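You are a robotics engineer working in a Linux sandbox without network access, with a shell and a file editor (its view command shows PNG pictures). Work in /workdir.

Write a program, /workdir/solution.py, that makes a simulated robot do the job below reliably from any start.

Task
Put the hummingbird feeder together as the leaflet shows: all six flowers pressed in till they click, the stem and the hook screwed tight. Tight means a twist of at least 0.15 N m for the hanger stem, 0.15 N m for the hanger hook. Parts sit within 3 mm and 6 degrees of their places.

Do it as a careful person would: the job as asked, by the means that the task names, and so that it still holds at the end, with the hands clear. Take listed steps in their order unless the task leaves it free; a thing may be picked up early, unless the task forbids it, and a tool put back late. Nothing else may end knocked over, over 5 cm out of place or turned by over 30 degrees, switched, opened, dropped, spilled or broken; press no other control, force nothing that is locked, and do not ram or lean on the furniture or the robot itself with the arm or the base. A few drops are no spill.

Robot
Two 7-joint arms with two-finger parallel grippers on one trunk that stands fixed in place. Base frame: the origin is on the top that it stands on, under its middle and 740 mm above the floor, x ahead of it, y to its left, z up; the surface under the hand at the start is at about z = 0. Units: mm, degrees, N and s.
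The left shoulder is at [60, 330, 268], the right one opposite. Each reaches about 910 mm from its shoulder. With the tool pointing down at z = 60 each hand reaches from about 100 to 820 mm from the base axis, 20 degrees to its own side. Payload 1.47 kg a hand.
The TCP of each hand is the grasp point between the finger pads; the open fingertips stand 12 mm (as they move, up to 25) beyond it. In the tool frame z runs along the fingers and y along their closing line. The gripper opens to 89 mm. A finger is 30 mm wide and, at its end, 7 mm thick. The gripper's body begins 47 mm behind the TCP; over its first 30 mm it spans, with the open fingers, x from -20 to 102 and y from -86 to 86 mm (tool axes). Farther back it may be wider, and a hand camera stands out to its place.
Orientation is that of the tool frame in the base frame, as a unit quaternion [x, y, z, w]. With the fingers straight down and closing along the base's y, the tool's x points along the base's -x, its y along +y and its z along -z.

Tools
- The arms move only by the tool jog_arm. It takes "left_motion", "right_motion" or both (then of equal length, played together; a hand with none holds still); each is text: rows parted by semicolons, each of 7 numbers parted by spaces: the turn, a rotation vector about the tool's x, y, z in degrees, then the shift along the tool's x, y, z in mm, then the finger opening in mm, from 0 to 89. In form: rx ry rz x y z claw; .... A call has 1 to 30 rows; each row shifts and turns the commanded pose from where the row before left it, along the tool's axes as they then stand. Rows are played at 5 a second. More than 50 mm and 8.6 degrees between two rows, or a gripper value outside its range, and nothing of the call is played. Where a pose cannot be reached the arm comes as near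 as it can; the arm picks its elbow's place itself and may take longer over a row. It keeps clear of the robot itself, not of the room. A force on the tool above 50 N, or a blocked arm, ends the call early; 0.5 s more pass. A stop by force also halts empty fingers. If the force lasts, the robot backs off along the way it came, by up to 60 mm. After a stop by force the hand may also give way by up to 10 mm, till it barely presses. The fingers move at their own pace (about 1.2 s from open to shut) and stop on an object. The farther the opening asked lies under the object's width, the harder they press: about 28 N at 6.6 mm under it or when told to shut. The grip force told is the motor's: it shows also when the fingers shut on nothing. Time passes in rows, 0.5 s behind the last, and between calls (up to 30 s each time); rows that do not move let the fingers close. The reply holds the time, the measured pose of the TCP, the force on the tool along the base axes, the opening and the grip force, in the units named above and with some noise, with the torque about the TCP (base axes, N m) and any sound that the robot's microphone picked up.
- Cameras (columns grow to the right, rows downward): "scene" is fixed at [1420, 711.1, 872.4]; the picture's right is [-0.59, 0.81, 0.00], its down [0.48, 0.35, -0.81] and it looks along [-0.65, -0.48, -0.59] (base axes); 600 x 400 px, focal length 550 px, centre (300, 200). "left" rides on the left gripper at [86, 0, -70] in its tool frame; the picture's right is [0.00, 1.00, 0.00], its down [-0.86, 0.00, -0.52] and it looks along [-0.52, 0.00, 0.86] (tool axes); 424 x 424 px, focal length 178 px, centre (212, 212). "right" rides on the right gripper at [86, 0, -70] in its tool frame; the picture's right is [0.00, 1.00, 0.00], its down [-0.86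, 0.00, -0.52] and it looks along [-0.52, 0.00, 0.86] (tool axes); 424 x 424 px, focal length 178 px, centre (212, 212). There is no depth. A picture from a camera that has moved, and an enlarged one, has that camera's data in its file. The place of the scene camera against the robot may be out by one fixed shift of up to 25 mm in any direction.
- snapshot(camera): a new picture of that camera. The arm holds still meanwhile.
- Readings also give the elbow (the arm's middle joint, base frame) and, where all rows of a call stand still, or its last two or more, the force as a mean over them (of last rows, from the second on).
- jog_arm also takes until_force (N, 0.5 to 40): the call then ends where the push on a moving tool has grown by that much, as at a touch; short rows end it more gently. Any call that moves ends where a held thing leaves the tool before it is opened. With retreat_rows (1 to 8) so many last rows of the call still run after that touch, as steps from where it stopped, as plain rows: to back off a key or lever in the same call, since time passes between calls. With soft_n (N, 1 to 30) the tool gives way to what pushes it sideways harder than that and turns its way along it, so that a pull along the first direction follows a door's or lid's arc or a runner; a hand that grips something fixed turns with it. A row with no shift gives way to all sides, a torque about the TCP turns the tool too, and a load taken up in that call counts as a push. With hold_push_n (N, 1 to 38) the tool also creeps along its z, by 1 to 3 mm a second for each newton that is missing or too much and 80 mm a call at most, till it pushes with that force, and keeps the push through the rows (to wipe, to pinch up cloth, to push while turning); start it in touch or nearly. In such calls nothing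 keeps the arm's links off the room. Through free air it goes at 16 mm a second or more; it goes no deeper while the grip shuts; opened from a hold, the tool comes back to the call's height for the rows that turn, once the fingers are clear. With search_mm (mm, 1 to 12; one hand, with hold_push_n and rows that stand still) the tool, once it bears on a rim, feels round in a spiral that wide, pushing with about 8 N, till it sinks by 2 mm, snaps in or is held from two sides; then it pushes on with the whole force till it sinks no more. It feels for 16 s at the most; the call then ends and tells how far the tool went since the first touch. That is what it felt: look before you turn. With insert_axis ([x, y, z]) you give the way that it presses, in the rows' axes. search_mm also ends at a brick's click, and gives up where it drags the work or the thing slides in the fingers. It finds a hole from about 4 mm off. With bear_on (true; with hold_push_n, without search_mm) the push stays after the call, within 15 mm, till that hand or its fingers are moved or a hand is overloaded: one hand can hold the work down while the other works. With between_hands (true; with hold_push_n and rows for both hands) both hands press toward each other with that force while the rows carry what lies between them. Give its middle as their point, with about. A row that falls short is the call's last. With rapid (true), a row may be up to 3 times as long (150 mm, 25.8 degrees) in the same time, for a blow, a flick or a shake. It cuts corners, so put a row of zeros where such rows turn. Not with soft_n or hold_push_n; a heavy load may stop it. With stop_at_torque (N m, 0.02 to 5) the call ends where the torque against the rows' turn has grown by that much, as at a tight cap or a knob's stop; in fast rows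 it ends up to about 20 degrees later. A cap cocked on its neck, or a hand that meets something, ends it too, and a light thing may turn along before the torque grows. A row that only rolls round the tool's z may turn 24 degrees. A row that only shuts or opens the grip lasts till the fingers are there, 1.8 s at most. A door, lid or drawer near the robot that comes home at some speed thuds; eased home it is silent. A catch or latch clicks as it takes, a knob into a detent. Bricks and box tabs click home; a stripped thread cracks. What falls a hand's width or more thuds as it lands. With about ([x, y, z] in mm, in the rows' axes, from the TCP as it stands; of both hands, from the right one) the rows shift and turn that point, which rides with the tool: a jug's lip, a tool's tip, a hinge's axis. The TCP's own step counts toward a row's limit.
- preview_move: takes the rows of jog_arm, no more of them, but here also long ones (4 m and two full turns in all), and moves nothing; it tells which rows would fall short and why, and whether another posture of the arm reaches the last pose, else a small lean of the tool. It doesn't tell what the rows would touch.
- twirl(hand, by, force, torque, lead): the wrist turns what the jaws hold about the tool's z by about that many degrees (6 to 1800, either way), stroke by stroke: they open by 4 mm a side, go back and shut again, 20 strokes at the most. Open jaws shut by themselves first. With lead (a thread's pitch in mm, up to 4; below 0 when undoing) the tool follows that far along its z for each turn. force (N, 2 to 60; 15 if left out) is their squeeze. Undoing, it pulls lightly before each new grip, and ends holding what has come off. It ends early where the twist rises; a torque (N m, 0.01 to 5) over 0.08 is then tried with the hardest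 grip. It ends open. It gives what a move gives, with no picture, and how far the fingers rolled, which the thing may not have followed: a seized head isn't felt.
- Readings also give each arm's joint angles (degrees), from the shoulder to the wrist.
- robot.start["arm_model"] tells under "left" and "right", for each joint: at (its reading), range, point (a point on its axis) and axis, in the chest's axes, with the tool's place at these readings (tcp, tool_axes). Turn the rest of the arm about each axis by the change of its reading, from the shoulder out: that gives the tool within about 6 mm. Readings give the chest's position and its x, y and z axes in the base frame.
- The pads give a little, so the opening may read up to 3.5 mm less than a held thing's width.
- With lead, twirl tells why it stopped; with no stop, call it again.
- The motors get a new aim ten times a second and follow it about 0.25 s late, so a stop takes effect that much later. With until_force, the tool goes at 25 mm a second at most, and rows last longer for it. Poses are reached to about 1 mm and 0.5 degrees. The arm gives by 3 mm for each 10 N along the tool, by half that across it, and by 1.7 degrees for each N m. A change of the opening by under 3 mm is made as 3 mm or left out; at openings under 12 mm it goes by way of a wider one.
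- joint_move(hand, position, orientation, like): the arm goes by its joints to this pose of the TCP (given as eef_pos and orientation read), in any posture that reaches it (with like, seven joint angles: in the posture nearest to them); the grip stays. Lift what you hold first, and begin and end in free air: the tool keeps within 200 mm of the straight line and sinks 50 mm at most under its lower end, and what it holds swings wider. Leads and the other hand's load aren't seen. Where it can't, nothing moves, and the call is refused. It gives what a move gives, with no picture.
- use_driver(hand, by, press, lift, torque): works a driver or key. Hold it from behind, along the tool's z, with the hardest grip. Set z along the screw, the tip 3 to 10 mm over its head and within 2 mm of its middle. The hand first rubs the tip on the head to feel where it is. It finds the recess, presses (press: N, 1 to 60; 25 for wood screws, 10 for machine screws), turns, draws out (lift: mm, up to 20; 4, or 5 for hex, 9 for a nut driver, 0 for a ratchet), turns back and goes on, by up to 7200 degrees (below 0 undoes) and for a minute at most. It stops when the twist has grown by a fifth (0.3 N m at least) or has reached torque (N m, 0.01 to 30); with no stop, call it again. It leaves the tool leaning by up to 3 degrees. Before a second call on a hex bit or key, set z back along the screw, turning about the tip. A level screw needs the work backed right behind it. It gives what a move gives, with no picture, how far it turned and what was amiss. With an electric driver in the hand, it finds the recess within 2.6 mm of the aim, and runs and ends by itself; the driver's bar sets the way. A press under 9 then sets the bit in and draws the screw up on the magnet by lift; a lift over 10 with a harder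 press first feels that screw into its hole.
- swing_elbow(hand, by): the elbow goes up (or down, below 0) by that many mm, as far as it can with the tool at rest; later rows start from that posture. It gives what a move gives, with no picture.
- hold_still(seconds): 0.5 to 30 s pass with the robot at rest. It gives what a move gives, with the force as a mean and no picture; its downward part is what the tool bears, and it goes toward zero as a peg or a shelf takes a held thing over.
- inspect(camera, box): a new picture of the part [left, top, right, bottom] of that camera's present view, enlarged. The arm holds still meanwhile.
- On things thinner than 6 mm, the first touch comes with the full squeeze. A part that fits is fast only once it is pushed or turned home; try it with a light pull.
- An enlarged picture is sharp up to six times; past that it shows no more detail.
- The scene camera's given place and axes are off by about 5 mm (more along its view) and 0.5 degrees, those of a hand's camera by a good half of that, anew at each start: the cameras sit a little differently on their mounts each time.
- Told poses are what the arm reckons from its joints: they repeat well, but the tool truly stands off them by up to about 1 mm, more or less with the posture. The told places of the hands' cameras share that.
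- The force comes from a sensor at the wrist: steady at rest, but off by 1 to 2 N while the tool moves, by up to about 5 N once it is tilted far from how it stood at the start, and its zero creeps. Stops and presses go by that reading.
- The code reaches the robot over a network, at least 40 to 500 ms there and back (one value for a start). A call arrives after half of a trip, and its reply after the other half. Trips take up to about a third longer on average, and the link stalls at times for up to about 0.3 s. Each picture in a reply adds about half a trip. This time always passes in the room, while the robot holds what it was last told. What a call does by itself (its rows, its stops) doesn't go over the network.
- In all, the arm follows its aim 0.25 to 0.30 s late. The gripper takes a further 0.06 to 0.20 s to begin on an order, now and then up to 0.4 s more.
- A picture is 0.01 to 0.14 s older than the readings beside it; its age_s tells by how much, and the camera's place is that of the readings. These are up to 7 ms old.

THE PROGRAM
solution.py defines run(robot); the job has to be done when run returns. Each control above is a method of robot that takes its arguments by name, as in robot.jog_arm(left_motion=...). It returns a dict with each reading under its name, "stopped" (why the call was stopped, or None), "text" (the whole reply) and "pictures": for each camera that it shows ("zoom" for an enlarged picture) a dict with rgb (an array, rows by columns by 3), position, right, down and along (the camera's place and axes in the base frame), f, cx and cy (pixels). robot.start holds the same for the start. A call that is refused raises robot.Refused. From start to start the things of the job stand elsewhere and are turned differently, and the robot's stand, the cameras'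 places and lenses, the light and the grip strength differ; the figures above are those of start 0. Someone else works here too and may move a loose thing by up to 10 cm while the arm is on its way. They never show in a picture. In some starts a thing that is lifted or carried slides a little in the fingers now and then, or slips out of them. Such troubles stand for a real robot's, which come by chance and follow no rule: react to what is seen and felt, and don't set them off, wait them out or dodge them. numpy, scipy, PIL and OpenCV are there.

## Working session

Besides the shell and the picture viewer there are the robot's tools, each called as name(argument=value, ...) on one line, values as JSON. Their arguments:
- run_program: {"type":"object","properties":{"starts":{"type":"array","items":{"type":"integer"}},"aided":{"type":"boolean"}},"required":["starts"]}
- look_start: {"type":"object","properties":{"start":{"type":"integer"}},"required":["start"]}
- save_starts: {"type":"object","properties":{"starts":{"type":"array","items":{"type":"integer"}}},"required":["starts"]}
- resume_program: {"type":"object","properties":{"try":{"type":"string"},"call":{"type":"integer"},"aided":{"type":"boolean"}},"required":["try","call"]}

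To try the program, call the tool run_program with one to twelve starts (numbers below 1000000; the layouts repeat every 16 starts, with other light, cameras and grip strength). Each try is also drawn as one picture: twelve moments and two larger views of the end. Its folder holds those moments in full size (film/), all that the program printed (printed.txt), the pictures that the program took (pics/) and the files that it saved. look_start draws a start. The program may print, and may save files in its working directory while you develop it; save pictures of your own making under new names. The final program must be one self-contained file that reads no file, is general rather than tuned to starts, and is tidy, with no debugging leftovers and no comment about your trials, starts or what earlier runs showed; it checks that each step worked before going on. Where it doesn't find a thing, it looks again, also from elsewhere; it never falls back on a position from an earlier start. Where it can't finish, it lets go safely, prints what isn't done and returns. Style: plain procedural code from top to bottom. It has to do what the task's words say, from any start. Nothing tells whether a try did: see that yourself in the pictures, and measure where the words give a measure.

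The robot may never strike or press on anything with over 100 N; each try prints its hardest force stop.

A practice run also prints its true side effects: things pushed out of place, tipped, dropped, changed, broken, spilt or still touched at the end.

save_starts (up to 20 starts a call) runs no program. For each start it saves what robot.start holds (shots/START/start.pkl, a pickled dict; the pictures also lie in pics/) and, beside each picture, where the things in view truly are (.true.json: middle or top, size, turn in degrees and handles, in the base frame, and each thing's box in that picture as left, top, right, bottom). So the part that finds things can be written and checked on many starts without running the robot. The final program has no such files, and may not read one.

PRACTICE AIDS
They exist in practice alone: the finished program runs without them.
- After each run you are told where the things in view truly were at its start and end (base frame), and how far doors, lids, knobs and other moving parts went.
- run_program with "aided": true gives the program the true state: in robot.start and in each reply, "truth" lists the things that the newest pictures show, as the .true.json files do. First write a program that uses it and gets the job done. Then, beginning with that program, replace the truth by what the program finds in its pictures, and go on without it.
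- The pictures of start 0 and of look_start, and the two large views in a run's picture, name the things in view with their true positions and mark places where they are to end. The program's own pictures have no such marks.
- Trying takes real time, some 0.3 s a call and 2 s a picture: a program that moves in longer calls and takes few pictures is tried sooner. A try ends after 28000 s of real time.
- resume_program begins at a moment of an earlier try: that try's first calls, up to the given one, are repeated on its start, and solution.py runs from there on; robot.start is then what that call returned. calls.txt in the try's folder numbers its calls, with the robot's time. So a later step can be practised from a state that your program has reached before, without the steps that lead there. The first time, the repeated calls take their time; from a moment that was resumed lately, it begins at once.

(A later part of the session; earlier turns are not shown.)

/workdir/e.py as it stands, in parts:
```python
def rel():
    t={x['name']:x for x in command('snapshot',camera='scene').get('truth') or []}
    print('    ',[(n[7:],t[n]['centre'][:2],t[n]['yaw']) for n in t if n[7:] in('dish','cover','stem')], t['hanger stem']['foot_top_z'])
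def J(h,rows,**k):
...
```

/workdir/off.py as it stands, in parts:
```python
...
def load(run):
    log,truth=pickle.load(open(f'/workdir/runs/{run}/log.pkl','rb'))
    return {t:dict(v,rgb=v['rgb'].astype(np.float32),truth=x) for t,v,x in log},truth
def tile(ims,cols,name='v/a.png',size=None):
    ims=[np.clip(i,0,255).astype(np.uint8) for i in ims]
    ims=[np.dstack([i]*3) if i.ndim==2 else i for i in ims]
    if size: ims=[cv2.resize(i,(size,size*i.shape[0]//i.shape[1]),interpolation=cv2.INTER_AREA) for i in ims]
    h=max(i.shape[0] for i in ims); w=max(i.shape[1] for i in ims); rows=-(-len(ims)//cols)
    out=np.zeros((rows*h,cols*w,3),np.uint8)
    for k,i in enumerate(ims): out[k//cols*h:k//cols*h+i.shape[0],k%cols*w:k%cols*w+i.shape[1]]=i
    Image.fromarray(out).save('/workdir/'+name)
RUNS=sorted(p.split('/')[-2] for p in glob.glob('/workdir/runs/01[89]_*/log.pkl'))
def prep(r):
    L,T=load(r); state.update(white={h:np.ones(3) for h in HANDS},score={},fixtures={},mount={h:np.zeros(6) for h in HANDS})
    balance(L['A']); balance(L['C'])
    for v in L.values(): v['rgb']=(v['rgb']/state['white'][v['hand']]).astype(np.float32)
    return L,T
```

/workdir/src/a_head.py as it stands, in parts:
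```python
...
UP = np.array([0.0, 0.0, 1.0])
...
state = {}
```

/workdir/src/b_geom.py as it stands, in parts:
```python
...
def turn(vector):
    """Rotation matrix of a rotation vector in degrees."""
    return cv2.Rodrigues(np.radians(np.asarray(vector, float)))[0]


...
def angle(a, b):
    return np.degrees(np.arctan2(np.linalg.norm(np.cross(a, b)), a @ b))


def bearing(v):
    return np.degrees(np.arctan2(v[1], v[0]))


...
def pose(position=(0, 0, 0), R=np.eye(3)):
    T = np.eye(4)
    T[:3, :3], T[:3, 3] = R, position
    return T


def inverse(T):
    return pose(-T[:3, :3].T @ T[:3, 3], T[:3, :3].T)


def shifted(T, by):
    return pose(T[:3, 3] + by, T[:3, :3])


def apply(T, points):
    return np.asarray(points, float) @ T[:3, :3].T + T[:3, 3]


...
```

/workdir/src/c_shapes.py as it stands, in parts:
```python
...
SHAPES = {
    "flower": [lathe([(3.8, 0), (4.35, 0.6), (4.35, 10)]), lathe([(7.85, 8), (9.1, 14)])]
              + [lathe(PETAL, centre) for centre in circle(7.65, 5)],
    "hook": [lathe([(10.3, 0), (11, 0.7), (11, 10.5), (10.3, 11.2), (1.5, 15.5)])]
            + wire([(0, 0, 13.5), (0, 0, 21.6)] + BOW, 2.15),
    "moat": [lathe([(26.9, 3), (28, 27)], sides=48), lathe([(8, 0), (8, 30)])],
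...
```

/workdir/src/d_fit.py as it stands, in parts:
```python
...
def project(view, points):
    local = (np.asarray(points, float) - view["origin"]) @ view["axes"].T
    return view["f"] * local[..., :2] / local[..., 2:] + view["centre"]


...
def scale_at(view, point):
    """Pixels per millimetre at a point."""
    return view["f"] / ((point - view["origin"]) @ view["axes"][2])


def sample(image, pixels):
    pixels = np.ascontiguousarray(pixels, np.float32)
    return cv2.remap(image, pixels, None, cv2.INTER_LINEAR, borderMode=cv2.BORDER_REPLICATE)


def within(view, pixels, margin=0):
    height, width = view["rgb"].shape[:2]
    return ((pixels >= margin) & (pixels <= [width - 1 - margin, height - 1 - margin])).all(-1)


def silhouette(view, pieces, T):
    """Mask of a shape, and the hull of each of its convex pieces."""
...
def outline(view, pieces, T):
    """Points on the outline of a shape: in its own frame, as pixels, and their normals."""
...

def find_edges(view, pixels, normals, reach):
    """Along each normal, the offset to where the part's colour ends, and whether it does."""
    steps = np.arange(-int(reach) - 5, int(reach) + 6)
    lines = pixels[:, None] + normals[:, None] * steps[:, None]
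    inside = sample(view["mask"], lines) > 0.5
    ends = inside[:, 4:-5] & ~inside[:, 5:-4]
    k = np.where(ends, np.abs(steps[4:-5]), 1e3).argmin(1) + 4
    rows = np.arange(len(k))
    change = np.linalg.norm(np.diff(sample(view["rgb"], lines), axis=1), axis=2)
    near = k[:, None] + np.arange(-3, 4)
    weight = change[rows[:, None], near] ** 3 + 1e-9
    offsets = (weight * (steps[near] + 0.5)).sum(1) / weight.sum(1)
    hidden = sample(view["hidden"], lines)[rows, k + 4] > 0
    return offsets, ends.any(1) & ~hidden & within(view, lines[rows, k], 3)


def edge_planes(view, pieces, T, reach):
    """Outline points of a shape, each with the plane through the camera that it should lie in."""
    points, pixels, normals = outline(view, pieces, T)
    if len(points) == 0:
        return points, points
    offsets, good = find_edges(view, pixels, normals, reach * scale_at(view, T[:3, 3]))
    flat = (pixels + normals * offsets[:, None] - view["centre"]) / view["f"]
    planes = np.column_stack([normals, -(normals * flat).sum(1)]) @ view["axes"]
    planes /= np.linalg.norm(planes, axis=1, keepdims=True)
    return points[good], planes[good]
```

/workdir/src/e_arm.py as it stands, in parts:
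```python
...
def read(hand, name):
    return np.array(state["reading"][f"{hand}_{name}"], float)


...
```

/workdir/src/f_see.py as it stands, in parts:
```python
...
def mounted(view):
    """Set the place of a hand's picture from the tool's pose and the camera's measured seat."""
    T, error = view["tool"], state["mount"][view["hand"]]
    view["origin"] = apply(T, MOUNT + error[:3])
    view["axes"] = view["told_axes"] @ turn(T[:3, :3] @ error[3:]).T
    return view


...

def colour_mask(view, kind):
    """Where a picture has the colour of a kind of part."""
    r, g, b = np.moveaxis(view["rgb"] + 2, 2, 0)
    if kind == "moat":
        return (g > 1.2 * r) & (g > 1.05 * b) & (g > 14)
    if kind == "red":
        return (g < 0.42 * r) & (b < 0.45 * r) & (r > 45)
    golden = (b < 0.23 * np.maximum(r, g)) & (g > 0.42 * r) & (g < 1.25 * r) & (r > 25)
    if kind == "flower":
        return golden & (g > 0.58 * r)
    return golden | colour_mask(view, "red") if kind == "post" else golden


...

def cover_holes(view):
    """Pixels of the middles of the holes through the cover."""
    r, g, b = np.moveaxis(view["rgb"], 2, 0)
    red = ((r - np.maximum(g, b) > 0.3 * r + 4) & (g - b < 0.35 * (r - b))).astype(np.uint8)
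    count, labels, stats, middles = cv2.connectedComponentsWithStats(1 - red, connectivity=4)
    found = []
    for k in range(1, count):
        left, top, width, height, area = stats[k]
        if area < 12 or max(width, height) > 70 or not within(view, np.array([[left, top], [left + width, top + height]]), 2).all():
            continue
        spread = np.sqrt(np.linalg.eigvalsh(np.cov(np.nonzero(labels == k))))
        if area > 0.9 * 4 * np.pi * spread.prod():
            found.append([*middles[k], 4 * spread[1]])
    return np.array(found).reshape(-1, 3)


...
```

View /workdir/v/a.png

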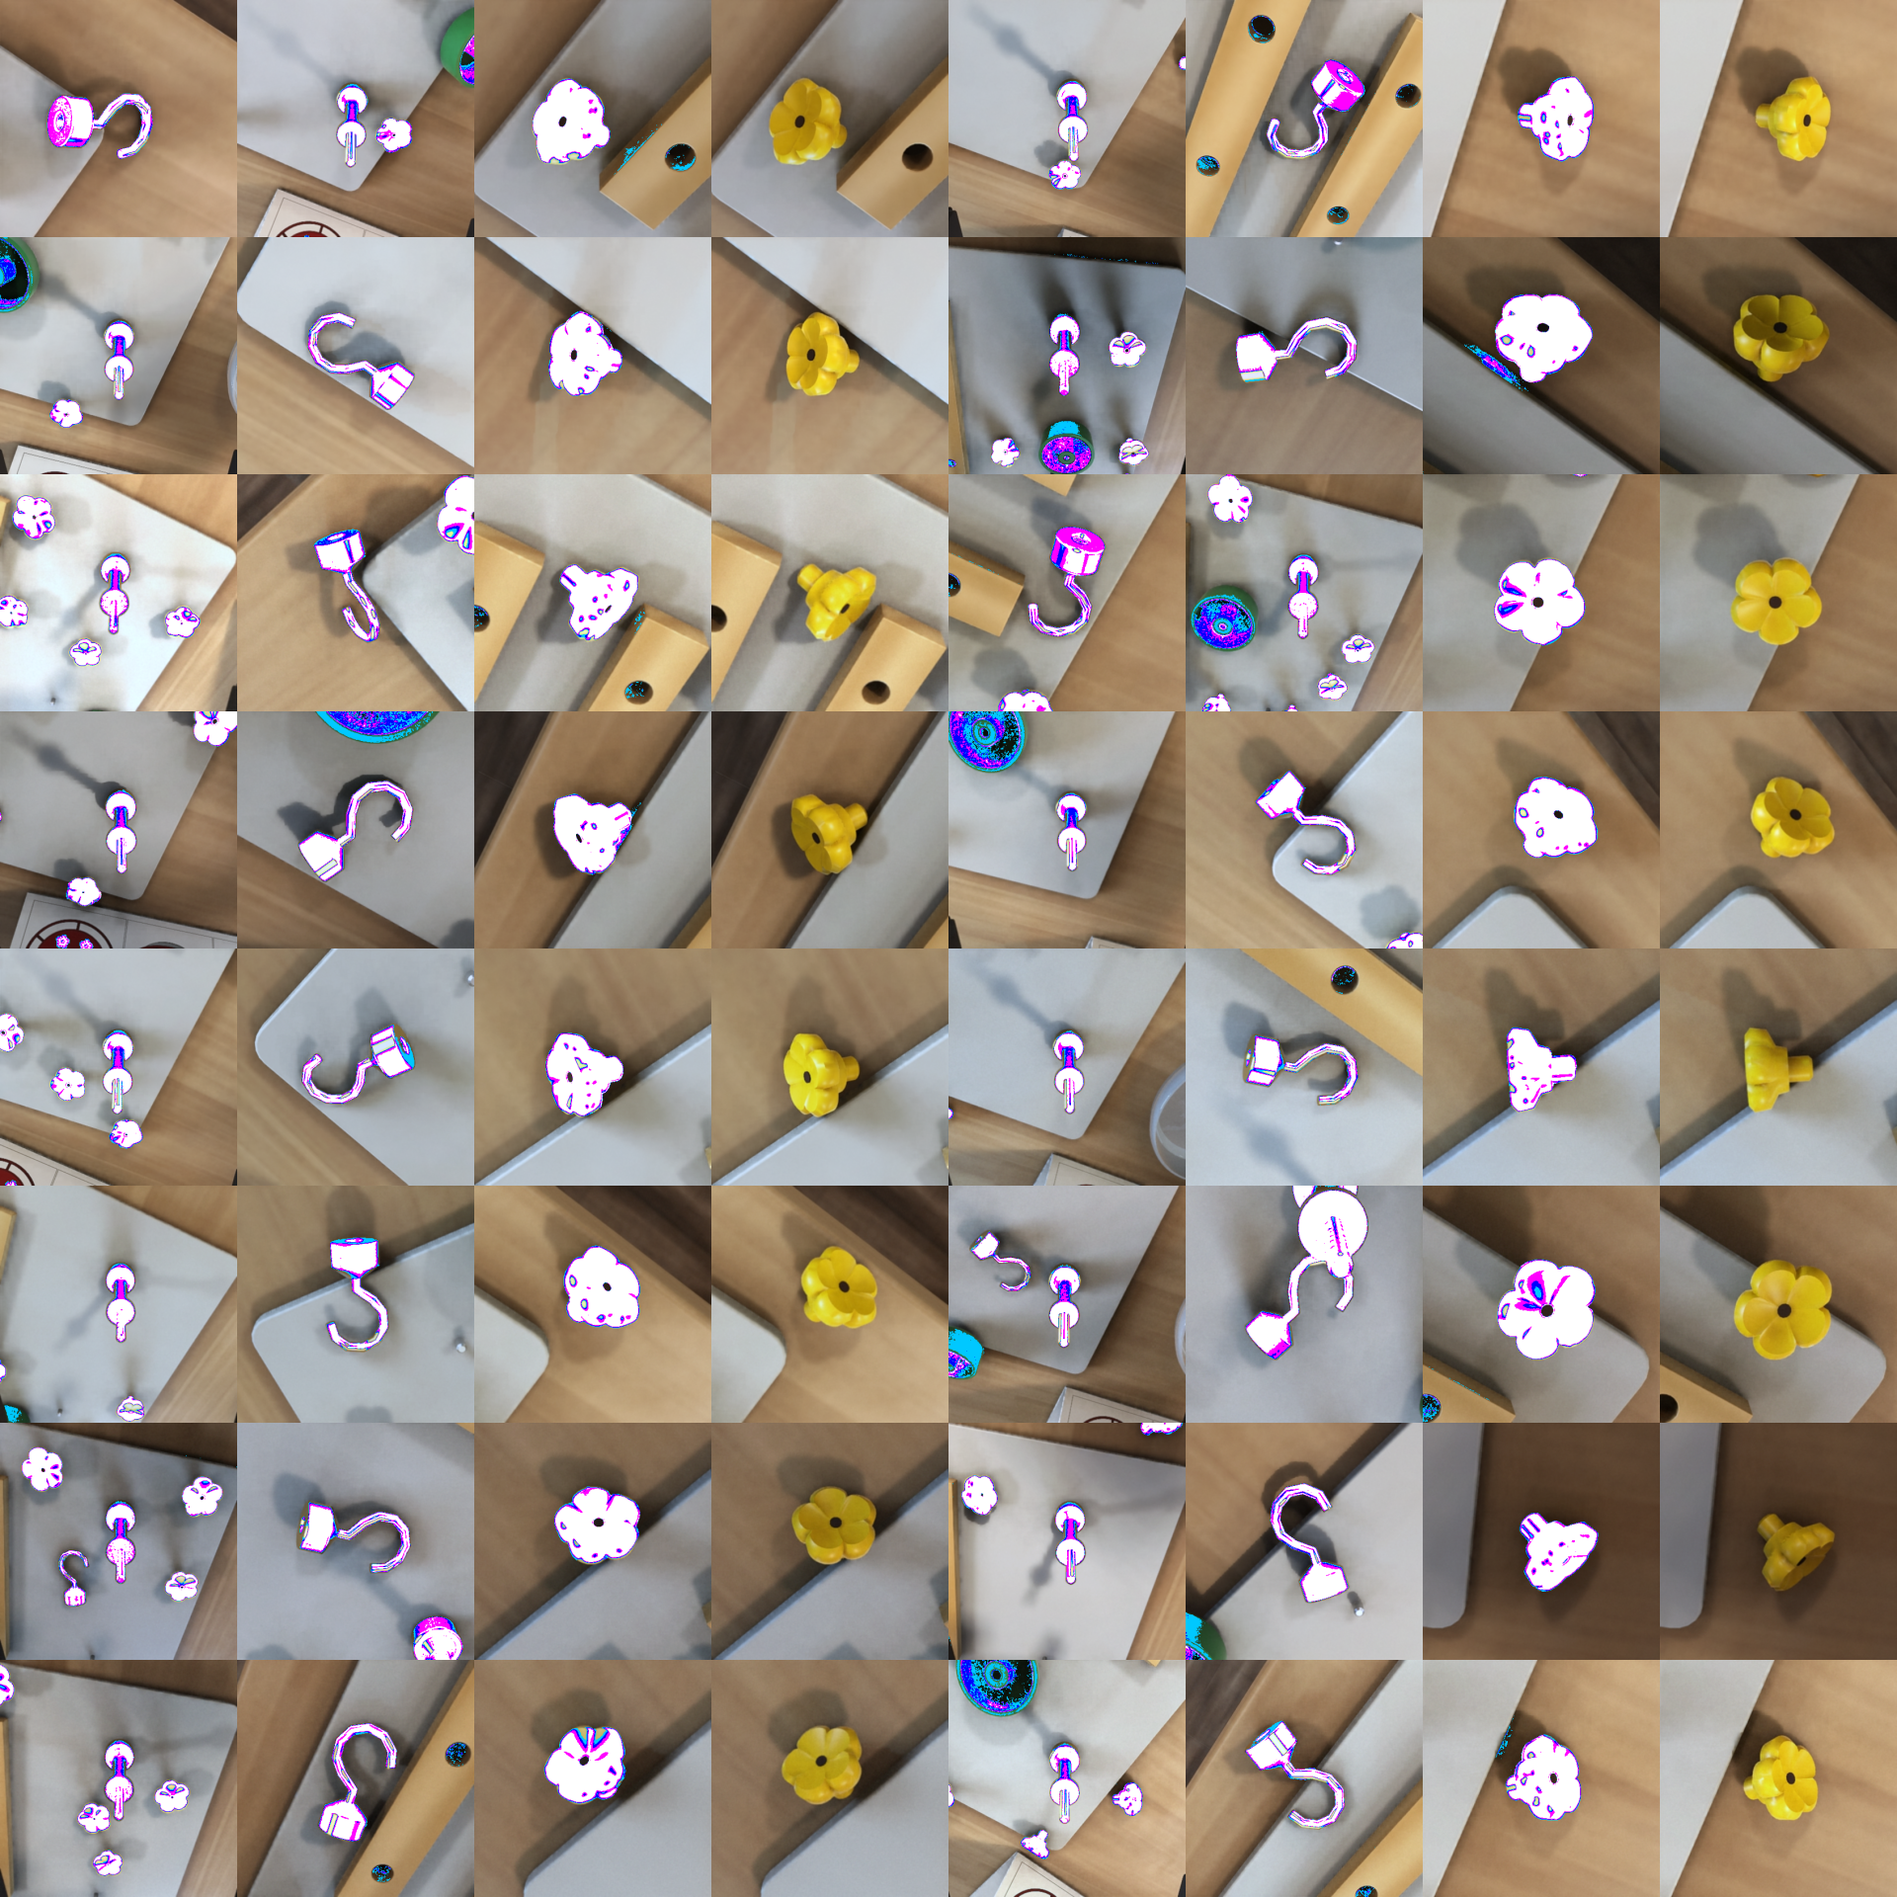

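```bash
cd /workdir; python3 - <<'EOF'
s=open('src/d_fit.py').read()
i=s.index('def find_edges')
s=s[:i]+'''def find_edges(view, pixels, normals, reach):
    """Along each normal, the offset to the outermost place where the part's tint ends, and whether it does."""
    span = int(reach * view["scale"]) + 6
    steps = np.arange(-span, span + 1)
    lines = pixels[:, None] + normals[:, None] * steps[:, None]
    tints = sample(view["tint"], lines)
    inside, outside = tints[:, :-6], tints[:, 6:]
    change = np.linalg.norm(np.diff(sample(view["rgb"], lines), axis=1), axis=2)
    sharp = change[:, 2:-3] + change[:, 3:-2]
    peak = sharp >= ndimage.maximum_filter1d(sharp, 5, axis=1)
    ends = peak & (inside > (1.0 if reach > 2 else 0.6)) & (outside < 0.85) & (inside - outside > 0.33)
    k = 2 * span - 3 - ends[:, ::-1].argmax(1)
    rows = np.arange(len(k))
    near = k[:, None] + np.arange(-3, 3)
    weight = change[rows[:, None], near] ** 3 + 1e-9
    offsets = (weight * (steps[near] + 0.5)).sum(1) / weight.sum(1)
    hidden = sample(view["hidden"], lines)[rows, k + 3] > 0
    return offsets, ends.any(1) & ~hidden & within(view, lines[rows, k], 3)


def sight_planes(view, pixel):
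    """Normals of two planes that meet in the line of sight through a pixel."""
    return np.column_stack([np.eye(2), (view["centre"] - pixel) / view["f"]]) @ view["axes"]


def intersect(views, pixels):
    planes = [sight_planes(view, pixel) for view, pixel in zip(views, pixels)]
    levels = [plane @ view["origin"] for view, plane in zip(views, planes)]
    return np.linalg.lstsq(np.vstack(planes), np.concatenate(levels), rcond=None)[0]


def observations(view, kind, T, reach):
    """Points of a part, each with a plane through the camera that it should lie in and a weight."""
    points, pixels, normals = outline(view, SHAPES[kind], T)
    if len(points) == 0:
        return points, points, np.zeros(0)
    offsets, good = find_edges(view, pixels, normals, reach)
    flat = (pixels + normals * offsets[:, None] - view["centre"]) / view["f"]
    planes = np.column_stack([normals, -(normals * flat).sum(1)]) @ view["axes"]
    planes /= np.linalg.norm(planes, axis=1, keepdims=True)
    points, planes, weights = apply(T, points[good]), planes[good], np.full(good.sum(), 500 / len(good))
    if kind == "flower" and angle(T[:3, 2], view["origin"] - T[:3, 3]) < 62:
        eye = apply(T, EYE)
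        for pixel in view["eyes"]:
            if np.linalg.norm(pixel - project(view, eye)) < (reach + 2) * view["scale"]:
                return np.vstack([points, eye, eye]), np.vstack([planes, sight_planes(view, pixel)]), np.append(weights, [80, 80])
    return points, planes, weights


def refine(views, kind, T, spread=(9, 9, 9, 30, 30, 30), frame=np.eye(3), reaches=(5, 4, 3, 2, 1.5, 1, 1, 1)):
    """Move a part until its outline lies on the edges; `spread` is how far it may be off along and about `frame`."""
    axes = np.kron(np.eye(2), frame)
    prior = axes @ np.diag(np.power(spread, -2.0)) @ axes.T
    moved = np.zeros(6)
    for reach in reaches:
        pivot = apply(T, MIDDLES[kind])
        normal, pull = prior.copy(), -prior @ moved
        for view in views:
            points, planes, weights = observations(view, kind, T, reach)
            J = np.hstack([planes, np.radians(np.cross(points - pivot, planes))])
            miss = ((points - view["origin"]) * planes).sum(1)
            weights = weights / (1 + (miss / max(0.25, reach / 2 - 0.3)) ** 2)
            normal += J.T @ (J * weights[:, None])
            pull -= J.T @ (weights * miss)
        step = np.linalg.solve(normal, pull)
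        moved += step
        T = pose(pivot + step[:3], turn(step[3:])) @ shifted(T, -pivot)
    return T


def agreement(views, kind, T):
    """How well a part at a pose covers its colour in the pictures, from 0 to 1."""
    shares = []
    for view in views:
        shape = silhouette(view, SHAPES[kind], T)[0]
        around = cv2.dilate(shape, np.ones((int(8 * view["scale"]) | 1,) * 2, np.uint8)) > 0
        either = ((shape > 0) | (view["mask"] & around)) & (view["hidden"] == 0)
        shares.append((view["mask"] & (shape > 0)).sum() / max(either.sum(), 0.3 * shape.sum(), 1))
    return float(np.mean(shares))


def lying_ways(kind):
    """Orientations in which a part may have come to rest."""
    leans, rolls = {"flower": ((0, 58, 90, 180), (0, 36)), "hook": ((0, 98), range(0, 360, 45)),
                    "moat": ((0, 25, 90, 180), (0,)), "stem": ((0, 15, 92), (0,))}[kind]
    return [turn(UP * way) @ turn([0, lean, 0]) @ turn(UP * roll) for lean in leans for roll in rolls
            for way in range(0, 360 if lean % 180 else 1, 24)]


def identify(views, kind, point):
    """The pose of a part near a point from two or more close pictures, and how well it agrees with them."""
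    small = [dict(view, f=view["f"] / 4, centre=(view["centre"] - 1.5) / 4, rgb=view["rgb"][::4, ::4],
                  signs=cv2.resize(view["mask"].astype(np.float32), None, fx=0.25, fy=0.25, interpolation=cv2.INTER_AREA) - 0.5)
             for view in views]
    guesses = []
    for R in lying_ways(kind):
        T = pose(point - R @ MIDDLES[kind], R)
        pixels = []
        for view in small:
            shape = silhouette(view, SHAPES[kind], T)[0].astype(np.float32)
            room = int(20 * view["scale"] / 4)
            scores = cv2.matchTemplate(np.pad(view["signs"], room), shape, cv2.TM_CCORR)
            pixels.append(project(view, point) + cv2.minMaxLoc(scores)[3] - room)
        T = shifted(T, intersect(small, pixels) - point)
        guesses.append((sum((silhouette(view, SHAPES[kind], T)[0] * view["signs"]).sum() for view in small), T))
    guesses.sort(key=lambda guess: -guess[0])
    fits = [refine(views, kind, T) for _, T in guesses[:5]]
    shares = [agreement(views, kind, T) for T in fits]
    return fits[int(np.argmax(shares))], max(shares)
'''
open('src/d_fit.py','w').write(s)
s=open('src/c_shapes.py').read()
s=s.replace('''HOLES =''','''MIDDLES = {kind: (np.vstack(pieces).min(0) + np.vstack(pieces).max(0)) / 2 * UP for kind, pieces in SHAPES.items()}
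EYE = 20.0 * UP
HOLES =''')
open('src/c_shapes.py','w').write(s)
s=open('src/f_see.py').read()
i=s.index('def colour_mask'); j=s.index('def cover_holes')
s=s[:i]+'''def tint(rgb, kind):
    """How much each pixel has of the colour of a kind of part; from 1 on it counts as that colour."""
    r, g, b = np.moveaxis(rgb + 3, -1, 0)
    if kind == "moat":
        return np.log(g / np.maximum(r, 0.9 * b)) / 0.25
    red = np.log(r / np.maximum(g, b)) / 0.75
    if kind == "cover":
        return red
    golden = np.log(g / b) / 0.69 * (g < 1.15 * r) * (r > 20)
    return np.maximum(red, golden) if kind == "post" else golden


def blobs(mask):
    """Labels of the connected parts of a mask, and for each its number, middle and area."""
    count, labels, stats, middles = cv2.connectedComponentsWithStats(mask.astype(np.uint8))
    return labels, [(k, middles[k], stats[k, 4]) for k in range(1, count)]


def prepared(view, kind, point):
    """A picture with the maps that the fit of a part near a point needs."""
    scale, tints = scale_at(view, point), tint(view["rgb"], kind)
    disc = cv2.getStructuringElement(cv2.MORPH_ELLIPSE, (int(scale) | 1,) * 2)
    coloured = cv2.morphologyEx((tints > 1).astype(np.uint8), cv2.MORPH_CLOSE, disc)
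    mask = ndimage.binary_fill_holes(cv2.morphologyEx(coloured, cv2.MORPH_OPEN, disc))
    light = view["rgb"].max(2)
    fingers = (light < 60) & (np.ptp(view["rgb"], axis=2) < 14) & ~mask
    spots = mask & (light < 0.5 * cv2.medianBlur(np.minimum(light, 255).astype(np.uint8), int(8 * scale) | 1)) & (tints < 1.2)
    eyes = [middle for _, middle, area in blobs(spots)[1] if 2.5 < area / scale ** 2 < 16]
    return dict(view, scale=scale, tint=tints, mask=mask, hidden=fingers.astype(np.float32), eyes=eyes)


'''+s[j:]
open('src/f_see.py','w').write(s)
EOF
cat >> off.py <<'EOF'
def draw(v,kind,T):
    im=v['rgb'].copy()
    for q in np.round(outline(v,SHAPES[kind],T)[1]).astype(int): im[q[1]-1:q[1]+1,q[0]-1:q[0]+1]=(0,0,255)
    for q in np.round(v.get('eyes',[])).astype(int): im[q[1]-2:q[1]+2,q[0]-2:q[0]+2]=(0,255,255)
    return im
EOF
cat > t4.py <<'EOF'
exec(open('/workdir/off.py').read())
ims=[];res={};rng=np.random.default_rng(0)
for r in RUNS:
    L,T=prep(r); out=r[4:]; t0=time.time()
    for k in L:
        if k.endswith(' b'):
            kind=k.split()[0]; t=L[k]['truth']; c=np.array(t['centre'])+rng.normal(0,4,3)
            vs=[prepared(L[k[:-1]+x],kind,c) for x in 'ab']; F,s=identify(vs,kind,c); res[r,k]=F
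            tl=angle(F[:3,2],UP); bad=abs(tl-t['tilt'])>5 or s<.85
            out+=' %s%.2f/%+.0f%s'%(kind[0],s,tl-t['tilt'],'!' if bad else '')
            if bad: ims+=[draw(v,kind,F) for v in vs]
    print(out,'%.1f'%(time.time()-t0))
pickle.dump(res,open('v/fits.pkl','wb'))
if ims: tile(ims[:40],8,size=240)
EOF
python3 t4.py
```

```text
start17 m0.93/+2 h0.66/-2! f0.85/+164! s0.72/+0! f0.84/+162! f0.82/+164! f0.82/+9! f0.82/-18! f0.74/-0! 3.6
start19 f0.81/-46! f0.80/+47! f0.82/+54! s0.69/+1! h0.66/+4! f0.76/+18! m0.91/+18! f0.76/+20! f0.80/-2! 3.5
start22 f0.91/+3 s0.77/+1! f0.92/+7! m0.92/+17! f0.93/+171! h0.80/+3! f0.91/+2 f0.93/+3 f0.93/+3 3.8
start25 s0.77/+0! f0.86/+163! f0.79/-7! f0.84/+167! m0.92/+20! f0.85/-5! f0.84/+14! f0.84/+169! h0.66/+1! 3.9
start18 f0.86/+166! f0.84/+23! s0.73/+0! f0.88/+164! f0.84/+165! f0.85/+5! f0.85/+5! m0.94/+16! h0.75/+2! 3.7
start20 f0.96/+2 h0.85/-1! s0.80/+0! m0.98/+3 f0.96/+2 f0.96/+2 f0.94/+5! f0.96/+3 f0.94/+2 3.6
start21 f0.88/+170! s0.82/+0! f0.88/+174! f0.85/+2! f0.87/+173! h0.71/-3! m0.95/+9! f0.88/+170! f0.88/+170! 3.6
start23 f0.86/+164! s0.73/+0! f0.83/+11! f0.87/+167! m0.93/+15! f0.86/+162! f0.87/+162! h0.66/-0! f0.84/+10! 3.8
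start24 m0.96/-4 f0.89/+3 f0.90/+4 s0.77/+0! f0.92/+5 f0.90/+168! f0.89/+168! h0.71/+1! f0.88/+4 3.9
start26 m0.95/+5! s0.76/+0! f0.94/+2 h0.75/-3! f0.93/+2 f0.92/+0 f0.93/+2 f0.92/+1 f0.88/-2 3.6
start27 f0.90/+1 f0.95/+3 s0.80/+0! f0.93/+173! f0.94/+3 f0.94/+174! m0.97/+4 h0.83/+3! f0.90/-1 3.5
start28 f0.92/+177! s0.80/+0! h0.71/-1! m0.97/-1 f0.90/+179! f0.92/+179! f0.92/+177! f0.93/+3 f0.91/+177! 3.7
start29 f0.88/+167! f0.88/+166! s0.73/+0! m0.95/+20! f0.87/+164! h0.64/-11! f0.89/+177! f0.86/+7! f0.88/-0 3.8
start30 f0.86/-2 f0.80/+4! s0.75/+2! f0.81/+3! f0.81/+5! f0.85/+168! f0.85/+165! h0.73/+1! m0.94/+17! 3.7
start31 f0.93/+178! f0.90/-5 s0.78/+0! f0.93/+177! f0.95/+2 f0.93/+3 h0.76/-4! m0.94/-2 f0.90/-2 3.8
start32 f0.86/+0 f0.89/+168! f0.86/+15! s0.75/+0! h0.67/+3! m0.92/+13! f0.88/+6! f0.88/+167! f0.88/+168! 3.8
```

```bash
cd /workdir; cat > t5.py <<'EOF'
exec(open('/workdir/off.py').read())
res=pickle.load(open('v/fits.pkl','rb')); mounts={}; fits={}; eyes=[]
for r in RUNS:
    L,T=prep(r); objs=[]
    for k in L:
        if k.endswith(' b'):
            kind=k.split()[0]; t=L[k]['truth']; c=np.array(t['centre']); F=res[r,k]
            vs=[prepared(L[k[:-1]+x],kind,c) for x in 'ab']; sp=[9,9,9,30,30,30]
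            if t['tilt']==0:
                F=pose([c[0],c[1],t['foot_top_z'][0]],turn(UP*bearing(F[:3,0]))); sp=[3,3,.1,.2,.2,30]
            elif abs(angle(F[:3,2],UP)-t['tilt'])>12: continue
            objs.append([kind,vs,F,np.array(sp,float),np.zeros(6),k])
    m=state['mount']['left']
    for reach in(5,5,4,4,3,3,2,2,1.5,1.5,1,1,1,1):
        n=6+6*len(objs); N=np.zeros((n,n)); p=np.zeros(n); w0=np.repeat([3.,.5],3)**-2; N[:6,:6]=np.diag(w0); p[:6]=-w0*m
        for i,(kind,vs,F,sp,mv,k) in enumerate(objs):
            s=slice(6+6*i,12+6*i); N[s,s]+=np.diag(sp**-2); p[s]-=mv*sp**-2; piv=apply(F,MIDDLES[kind])
            for v in vs:
                mounted(v); X,P,w=observations(v,kind,F,reach); J=np.zeros((len(X),n)); R=v['tool'][:3,:3]
                J[:,s]=np.hstack([P,np.radians(np.cross(X-piv,P))]); J[:,:3]=-P@R; J[:,3:6]=np.radians(np.cross(P,X-v['origin']))@R
                e=((X-v['origin'])*P).sum(1); w=w/(1+(e/max(.25,reach/2-.3))**2)*.1; N+=J.T@(J*w[:,None]); p-=J.T@(w*e)
        d=np.linalg.solve(N,p); m+=d[:6]
        for i,o in enumerate(objs):
            s=d[6+6*i:12+6*i]; piv=apply(o[2],MIDDLES[o[0]]); o[4]+=s; o[2]=pose(piv+s[:3],turn(s[3:]))@shifted(o[2],-piv)
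    mounts[r]=m.copy(); out=''
    for kind,vs,F,sp,mv,k in objs:
        for v in vs: mounted(v)
        fits[r,k]=F; out+=' %s%.2f'%(kind[0],agreement(vs,kind,F))
        if kind=='flower' and all(len(v['eyes'])==1 for v in vs): eyes.append(apply(inverse(F),intersect(vs,[v['eyes'][0] for v in vs])))
    print(r,np.round(m,2).tolist(),out)
print(len(eyes),np.median(eyes,0),np.std(eyes,0))
pickle.dump((mounts,fits),open('v/mounts.pkl','wb'))
ims=[]
for r in RUNS[:4]:
    L,T=prep(r); state['mount']['left']=mounts[r]
    ks=[k for (q,k) in fits if q==r]; ks.sort(key=lambda k:(k[0]=='f',-L[k]['truth']['tilt']))
    for k in ks[:5]: kind=k.split()[0]; ims.append(draw(prepared(mounted(L[k]),kind,fits[r,k][:3,3]),kind,fits[r,k])[62:362,62:362])
tile(ims,5,size=400)
EOF
python3 t5.py
```

```text
018_start17 [1.88, 2.09, 1.27, -0.12, 0.2, -0.08]  m0.97 h0.87 f0.96 s0.79 f0.97 f0.95 f0.95 f0.86
018_start19 [1.38, -3.2, -0.49, -0.01, -0.15, 0.14]  f0.95 f0.96 s0.79 h0.90 m0.96 f0.95
018_start22 [3.04, 0.15, -2.86, 0.18, 0.04, 0.0]  f0.96 s0.80 f0.96 m0.95 f0.96 h0.88 f0.94 f0.95 f0.95
018_start25 [-2.13, 2.1, 3.53, -0.1, -0.16, -0.08]  s0.78 f0.95 f0.93 f0.97 m0.96 f0.94 f0.97 f0.96 h0.81
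019_start18 [0.86, 1.87, -1.18, -0.08, -0.09, -0.08]  f0.96 s0.76 f0.96 f0.94 f0.94 f0.96 m0.96 h0.88
019_start20 [-0.8, 0.54, 4.54, 0.04, 0.0, -0.03]  f0.97 h0.83 s0.78 m0.96 f0.97 f0.96 f0.96 f0.96 f0.96
019_start21 [-2.0, -1.19, 5.04, 0.18, -0.15, 0.05]  f0.97 s0.81 f0.96 f0.94 f0.96 h0.86 m0.96 f0.96 f0.97
019_start23 [0.59, -1.59, -2.23, 0.19, -0.06, 0.06]  f0.97 s0.76 f0.96 f0.97 m0.95 f0.95 f0.95 h0.86 f0.95
019_start24 [2.09, 1.54, 1.95, 0.11, 0.01, -0.09]  m0.98 f0.96 f0.97 s0.82 f0.94 f0.95 f0.95 h0.76 f0.95
019_start26 [1.66, -0.86, 3.26, -0.02, -0.19, 0.04]  m0.95 s0.76 f0.96 h0.78 f0.96 f0.93 f0.96 f0.95 f0.90
019_start27 [-1.33, -0.69, -1.15, -0.05, -0.14, 0.02]  f0.93 f0.96 s0.76 f0.96 f0.95 f0.95 m0.95 h0.84 f0.93
019_start28 [-1.57, 1.12, 4.47, 0.05, -0.23, -0.08]  f0.97 s0.77 h0.77 m0.98 f0.97 f0.96 f0.95 f0.96 f0.96
019_start29 [-0.87, -1.15, 1.26, 0.26, -0.14, 0.04]  f0.96 f0.96 s0.77 m0.96 f0.95 h0.81 f0.96 f0.94 f0.96
019_start30 [-0.53, -1.98, 1.97, 0.09, -0.06, 0.09]  f0.92 f0.96 s0.81 f0.94 f0.96 f0.97 f0.97 h0.89 m0.96
019_start31 [-0.65, -0.05, 0.88, 0.26, -0.07, -0.01]  f0.96 f0.96 s0.76 f0.95 f0.94 f0.95 h0.81 m0.92 f0.93
019_start32 [1.49, 0.94, 0.14, -0.25, 0.11, -0.03]  f0.94 f0.95 s0.80 h0.82 m0.96 f0.97 f0.97 f0.97
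74 [ 0.  -0.  20.4] [2.8 0.7 2. ]
```

View /workdir/v/a.png

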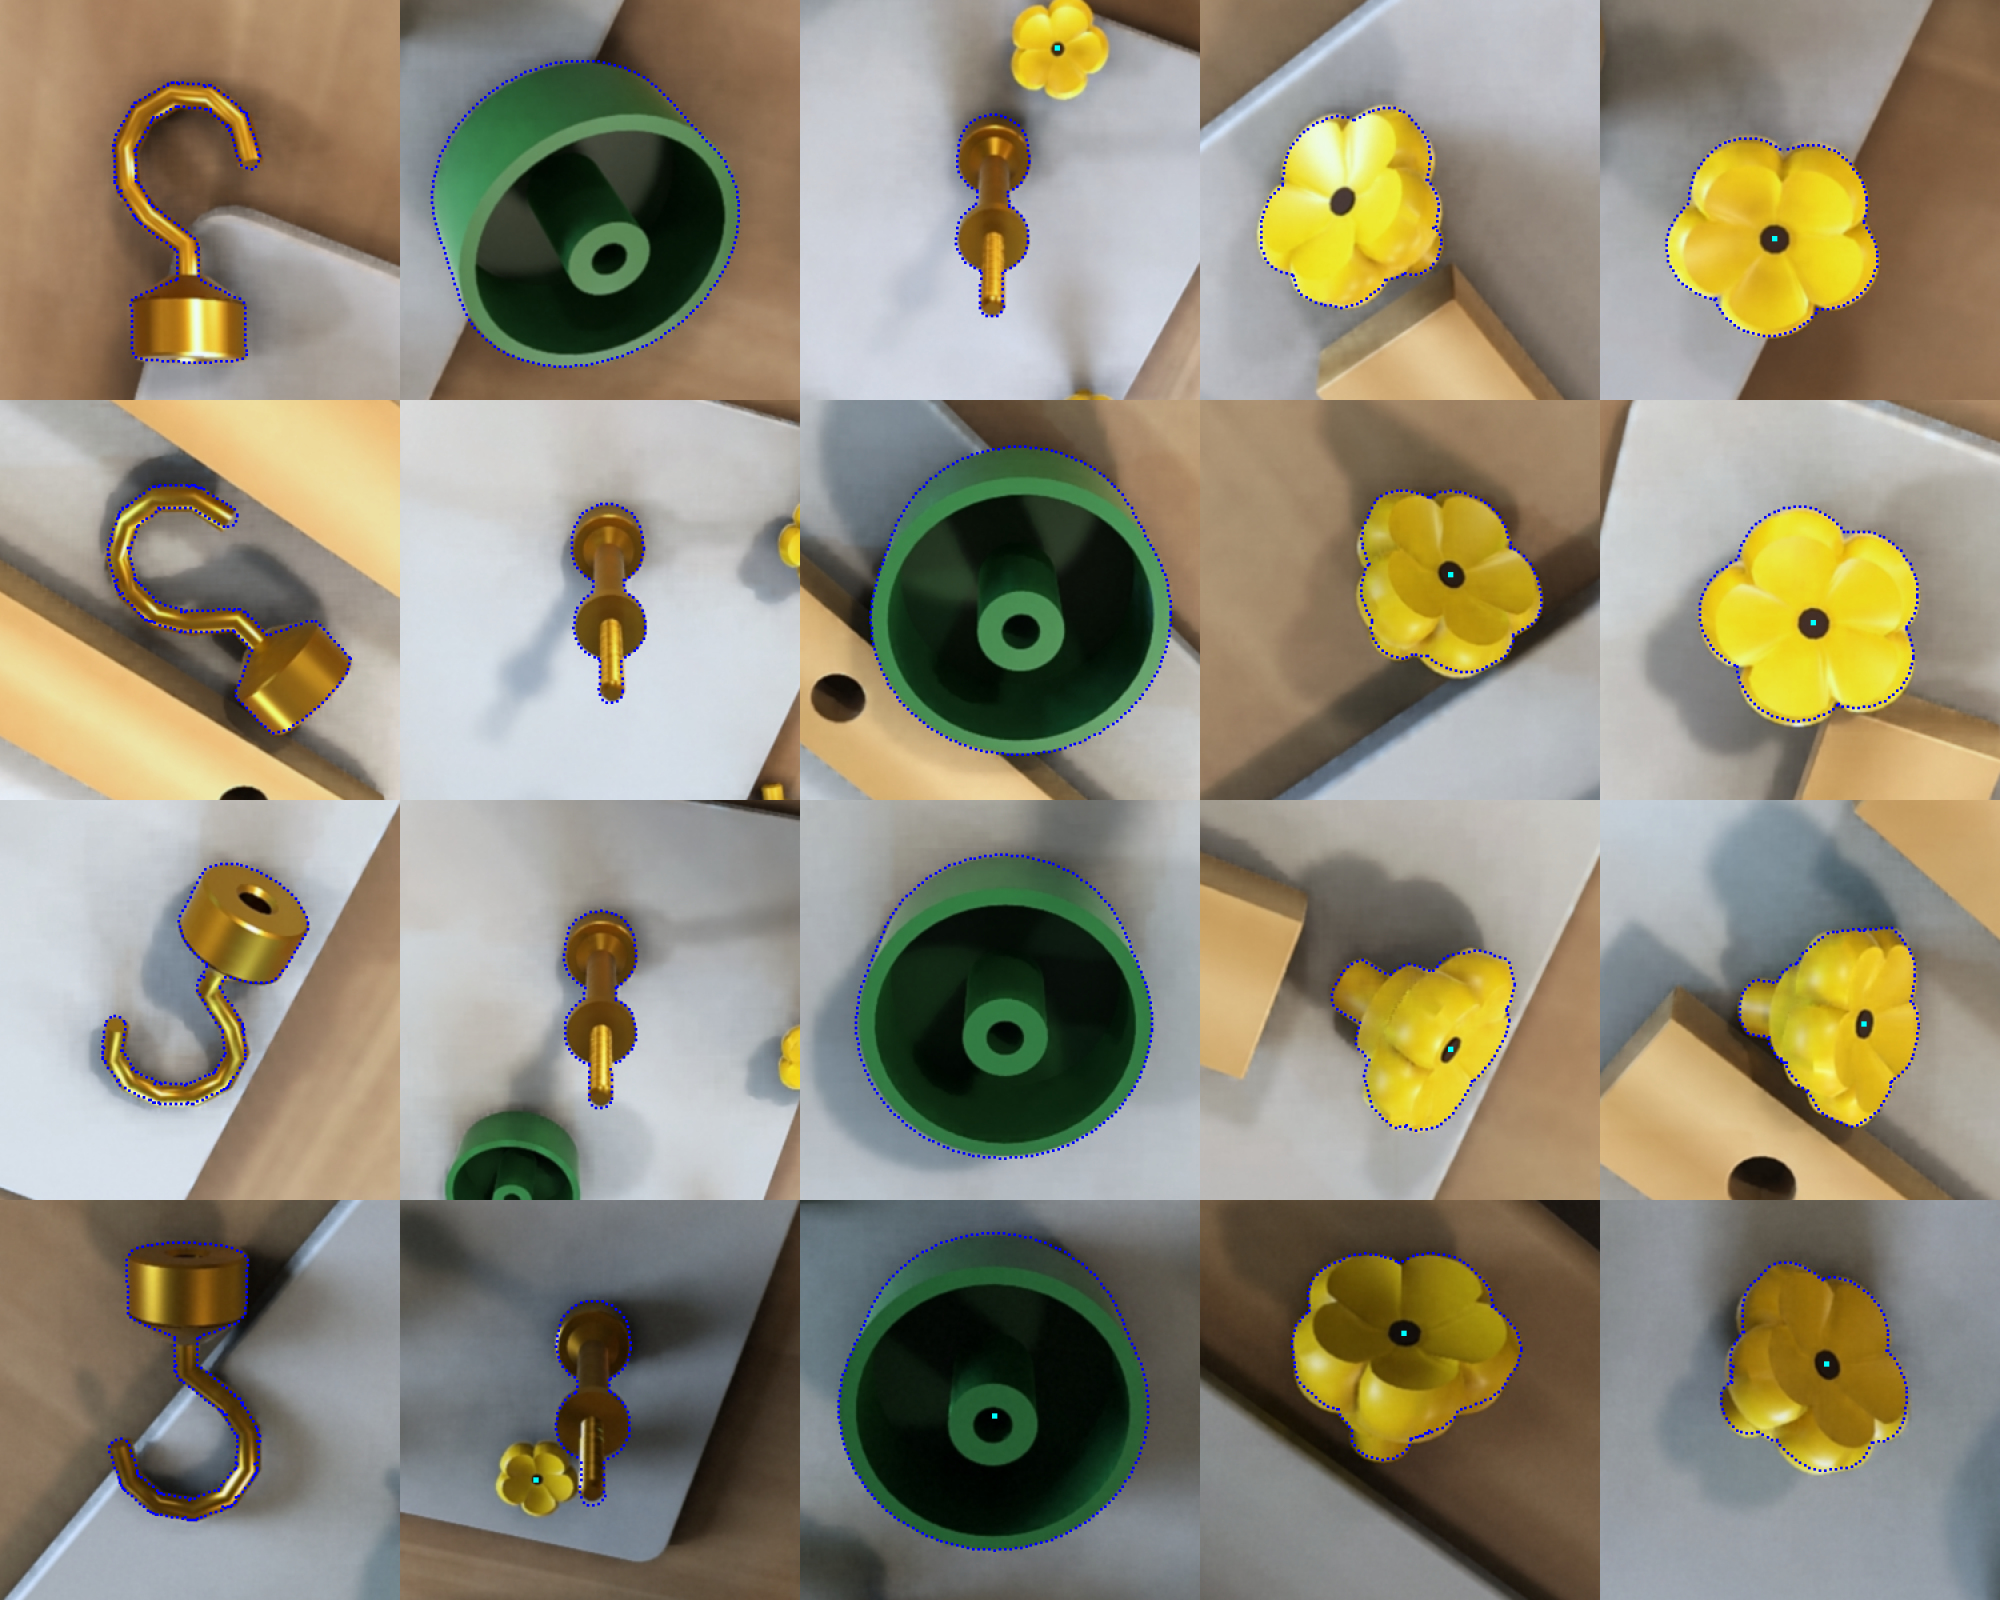

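```bash
cd /workdir; sed -i 's/^EYE = .*/EYE = 20.4 * UP/; s/^PETAL = .*/PETAL = [(4.9, 13.2), (7.7, 16.8), (8.4, 20.7), (6.3, 23.1)]/' src/c_shapes.py; sed -i 's/2.5 < area \/ scale \*\* 2 < 16/3 < area \/ scale ** 2 < 26/' src/f_see.py
python3 - <<'EOF'
s=open('/workdir/off.py').read()
s=s.replace("    return L,T\n","""    try:
        state['mount']['left']=pickle.load(open('/workdir/v/mounts.pkl','rb'))[0][r].copy()
        for v in L.values(): mounted(v)
    except Exception: pass
    return L,T
""")
open('/workdir/off.py','w').write(s)
EOF
sed -i 's/or s<.85/or s<(.85 if kind in("flower","moat") else .7)/' t4.py; python3 t4.py
```

```text
start17 m0.97/-4 h0.87/+1 f0.95/+1 s0.80/+0 f0.96/+1 f0.94/+1 f0.94/+2 f0.95/-0 f0.86/-1 3.5
start19 f0.97/+1 f0.95/+1 f0.95/+0 s0.80/+0 h0.90/-0 f0.92/+0 m0.96/+1 f0.96/+0 f0.96/+0 3.6
start22 f0.95/+1 s0.82/+0 f0.95/+1 m0.97/+1 f0.95/+1 h0.89/+0 f0.94/-0 f0.96/+1 f0.95/+1 3.4
start25 s0.79/+0 f0.94/+177! f0.94/+0 f0.96/+0 m0.97/+3 f0.94/+0 f0.95/+0 f0.96/+0 h0.81/+0 3.5
start18 f0.96/+1 f0.94/+0 s0.78/+0 f0.94/+1 f0.93/+2 f0.93/+2 f0.96/+1 m0.97/+1 h0.88/+0 3.4
start20 f0.97/+0 h0.83/+0 s0.79/+0 m0.97/+0 f0.96/+1 f0.95/+1 f0.96/+1 f0.95/+1 f0.94/+0 3.4
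start21 f0.96/+1 s0.82/+0 f0.95/+1 f0.95/-2 f0.96/+1 h0.86/-1 m0.97/+1 f0.97/+1 f0.96/+0 3.5
start23 f0.95/+1 s0.77/+0 f0.96/+1 f0.96/+0 m0.96/+1 f0.94/+175! f0.94/+176! h0.86/-0 f0.96/+1 3.6
start24 m0.98/-1 f0.95/+0 f0.96/+1 s0.82/+0 f0.93/+2 f0.94/+176! f0.94/+0 h0.76/-1 f0.95/+1 3.6
start26 m0.96/+2 s0.78/+0 f0.95/+1 h0.78/+0 f0.96/+1 f0.94/+0 f0.94/+1 f0.96/+1 f0.91/-0 3.6
start27 f0.94/+0 f0.96/+0 s0.77/+0 f0.96/+1 f0.94/+1 f0.96/+2 m0.96/+1 h0.84/+0 f0.93/+0 3.5
start28 f0.97/+1 s0.78/+0 h0.77/-0 m0.98/+1 f0.96/+1 f0.94/+1 f0.94/+1 f0.95/+1 f0.96/+1 3.6
start29 f0.94/+1 f0.94/+1 s0.77/+0 m0.97/+1 f0.94/+1 h0.81/-2 f0.96/+2 f0.95/+0 f0.96/-0 3.6
start30 f0.93/-2 f0.96/+0 s0.82/+0 f0.96/+1 f0.95/-0 f0.97/+1 f0.96/+0 h0.89/+0 m0.96/+1 3.6
start31 f0.95/+0 f0.96/-1 s0.77/+0 f0.94/+177! f0.93/+1 f0.95/+1 h0.81/-1 m0.92/-0 f0.94/+0 3.7
start32 f0.95/+1 f0.94/+1 f0.96/-1 s0.81/+0 h0.82/-0 m0.96/+1 f0.96/+0 f0.95/+1 f0.96/+0 3.4
```

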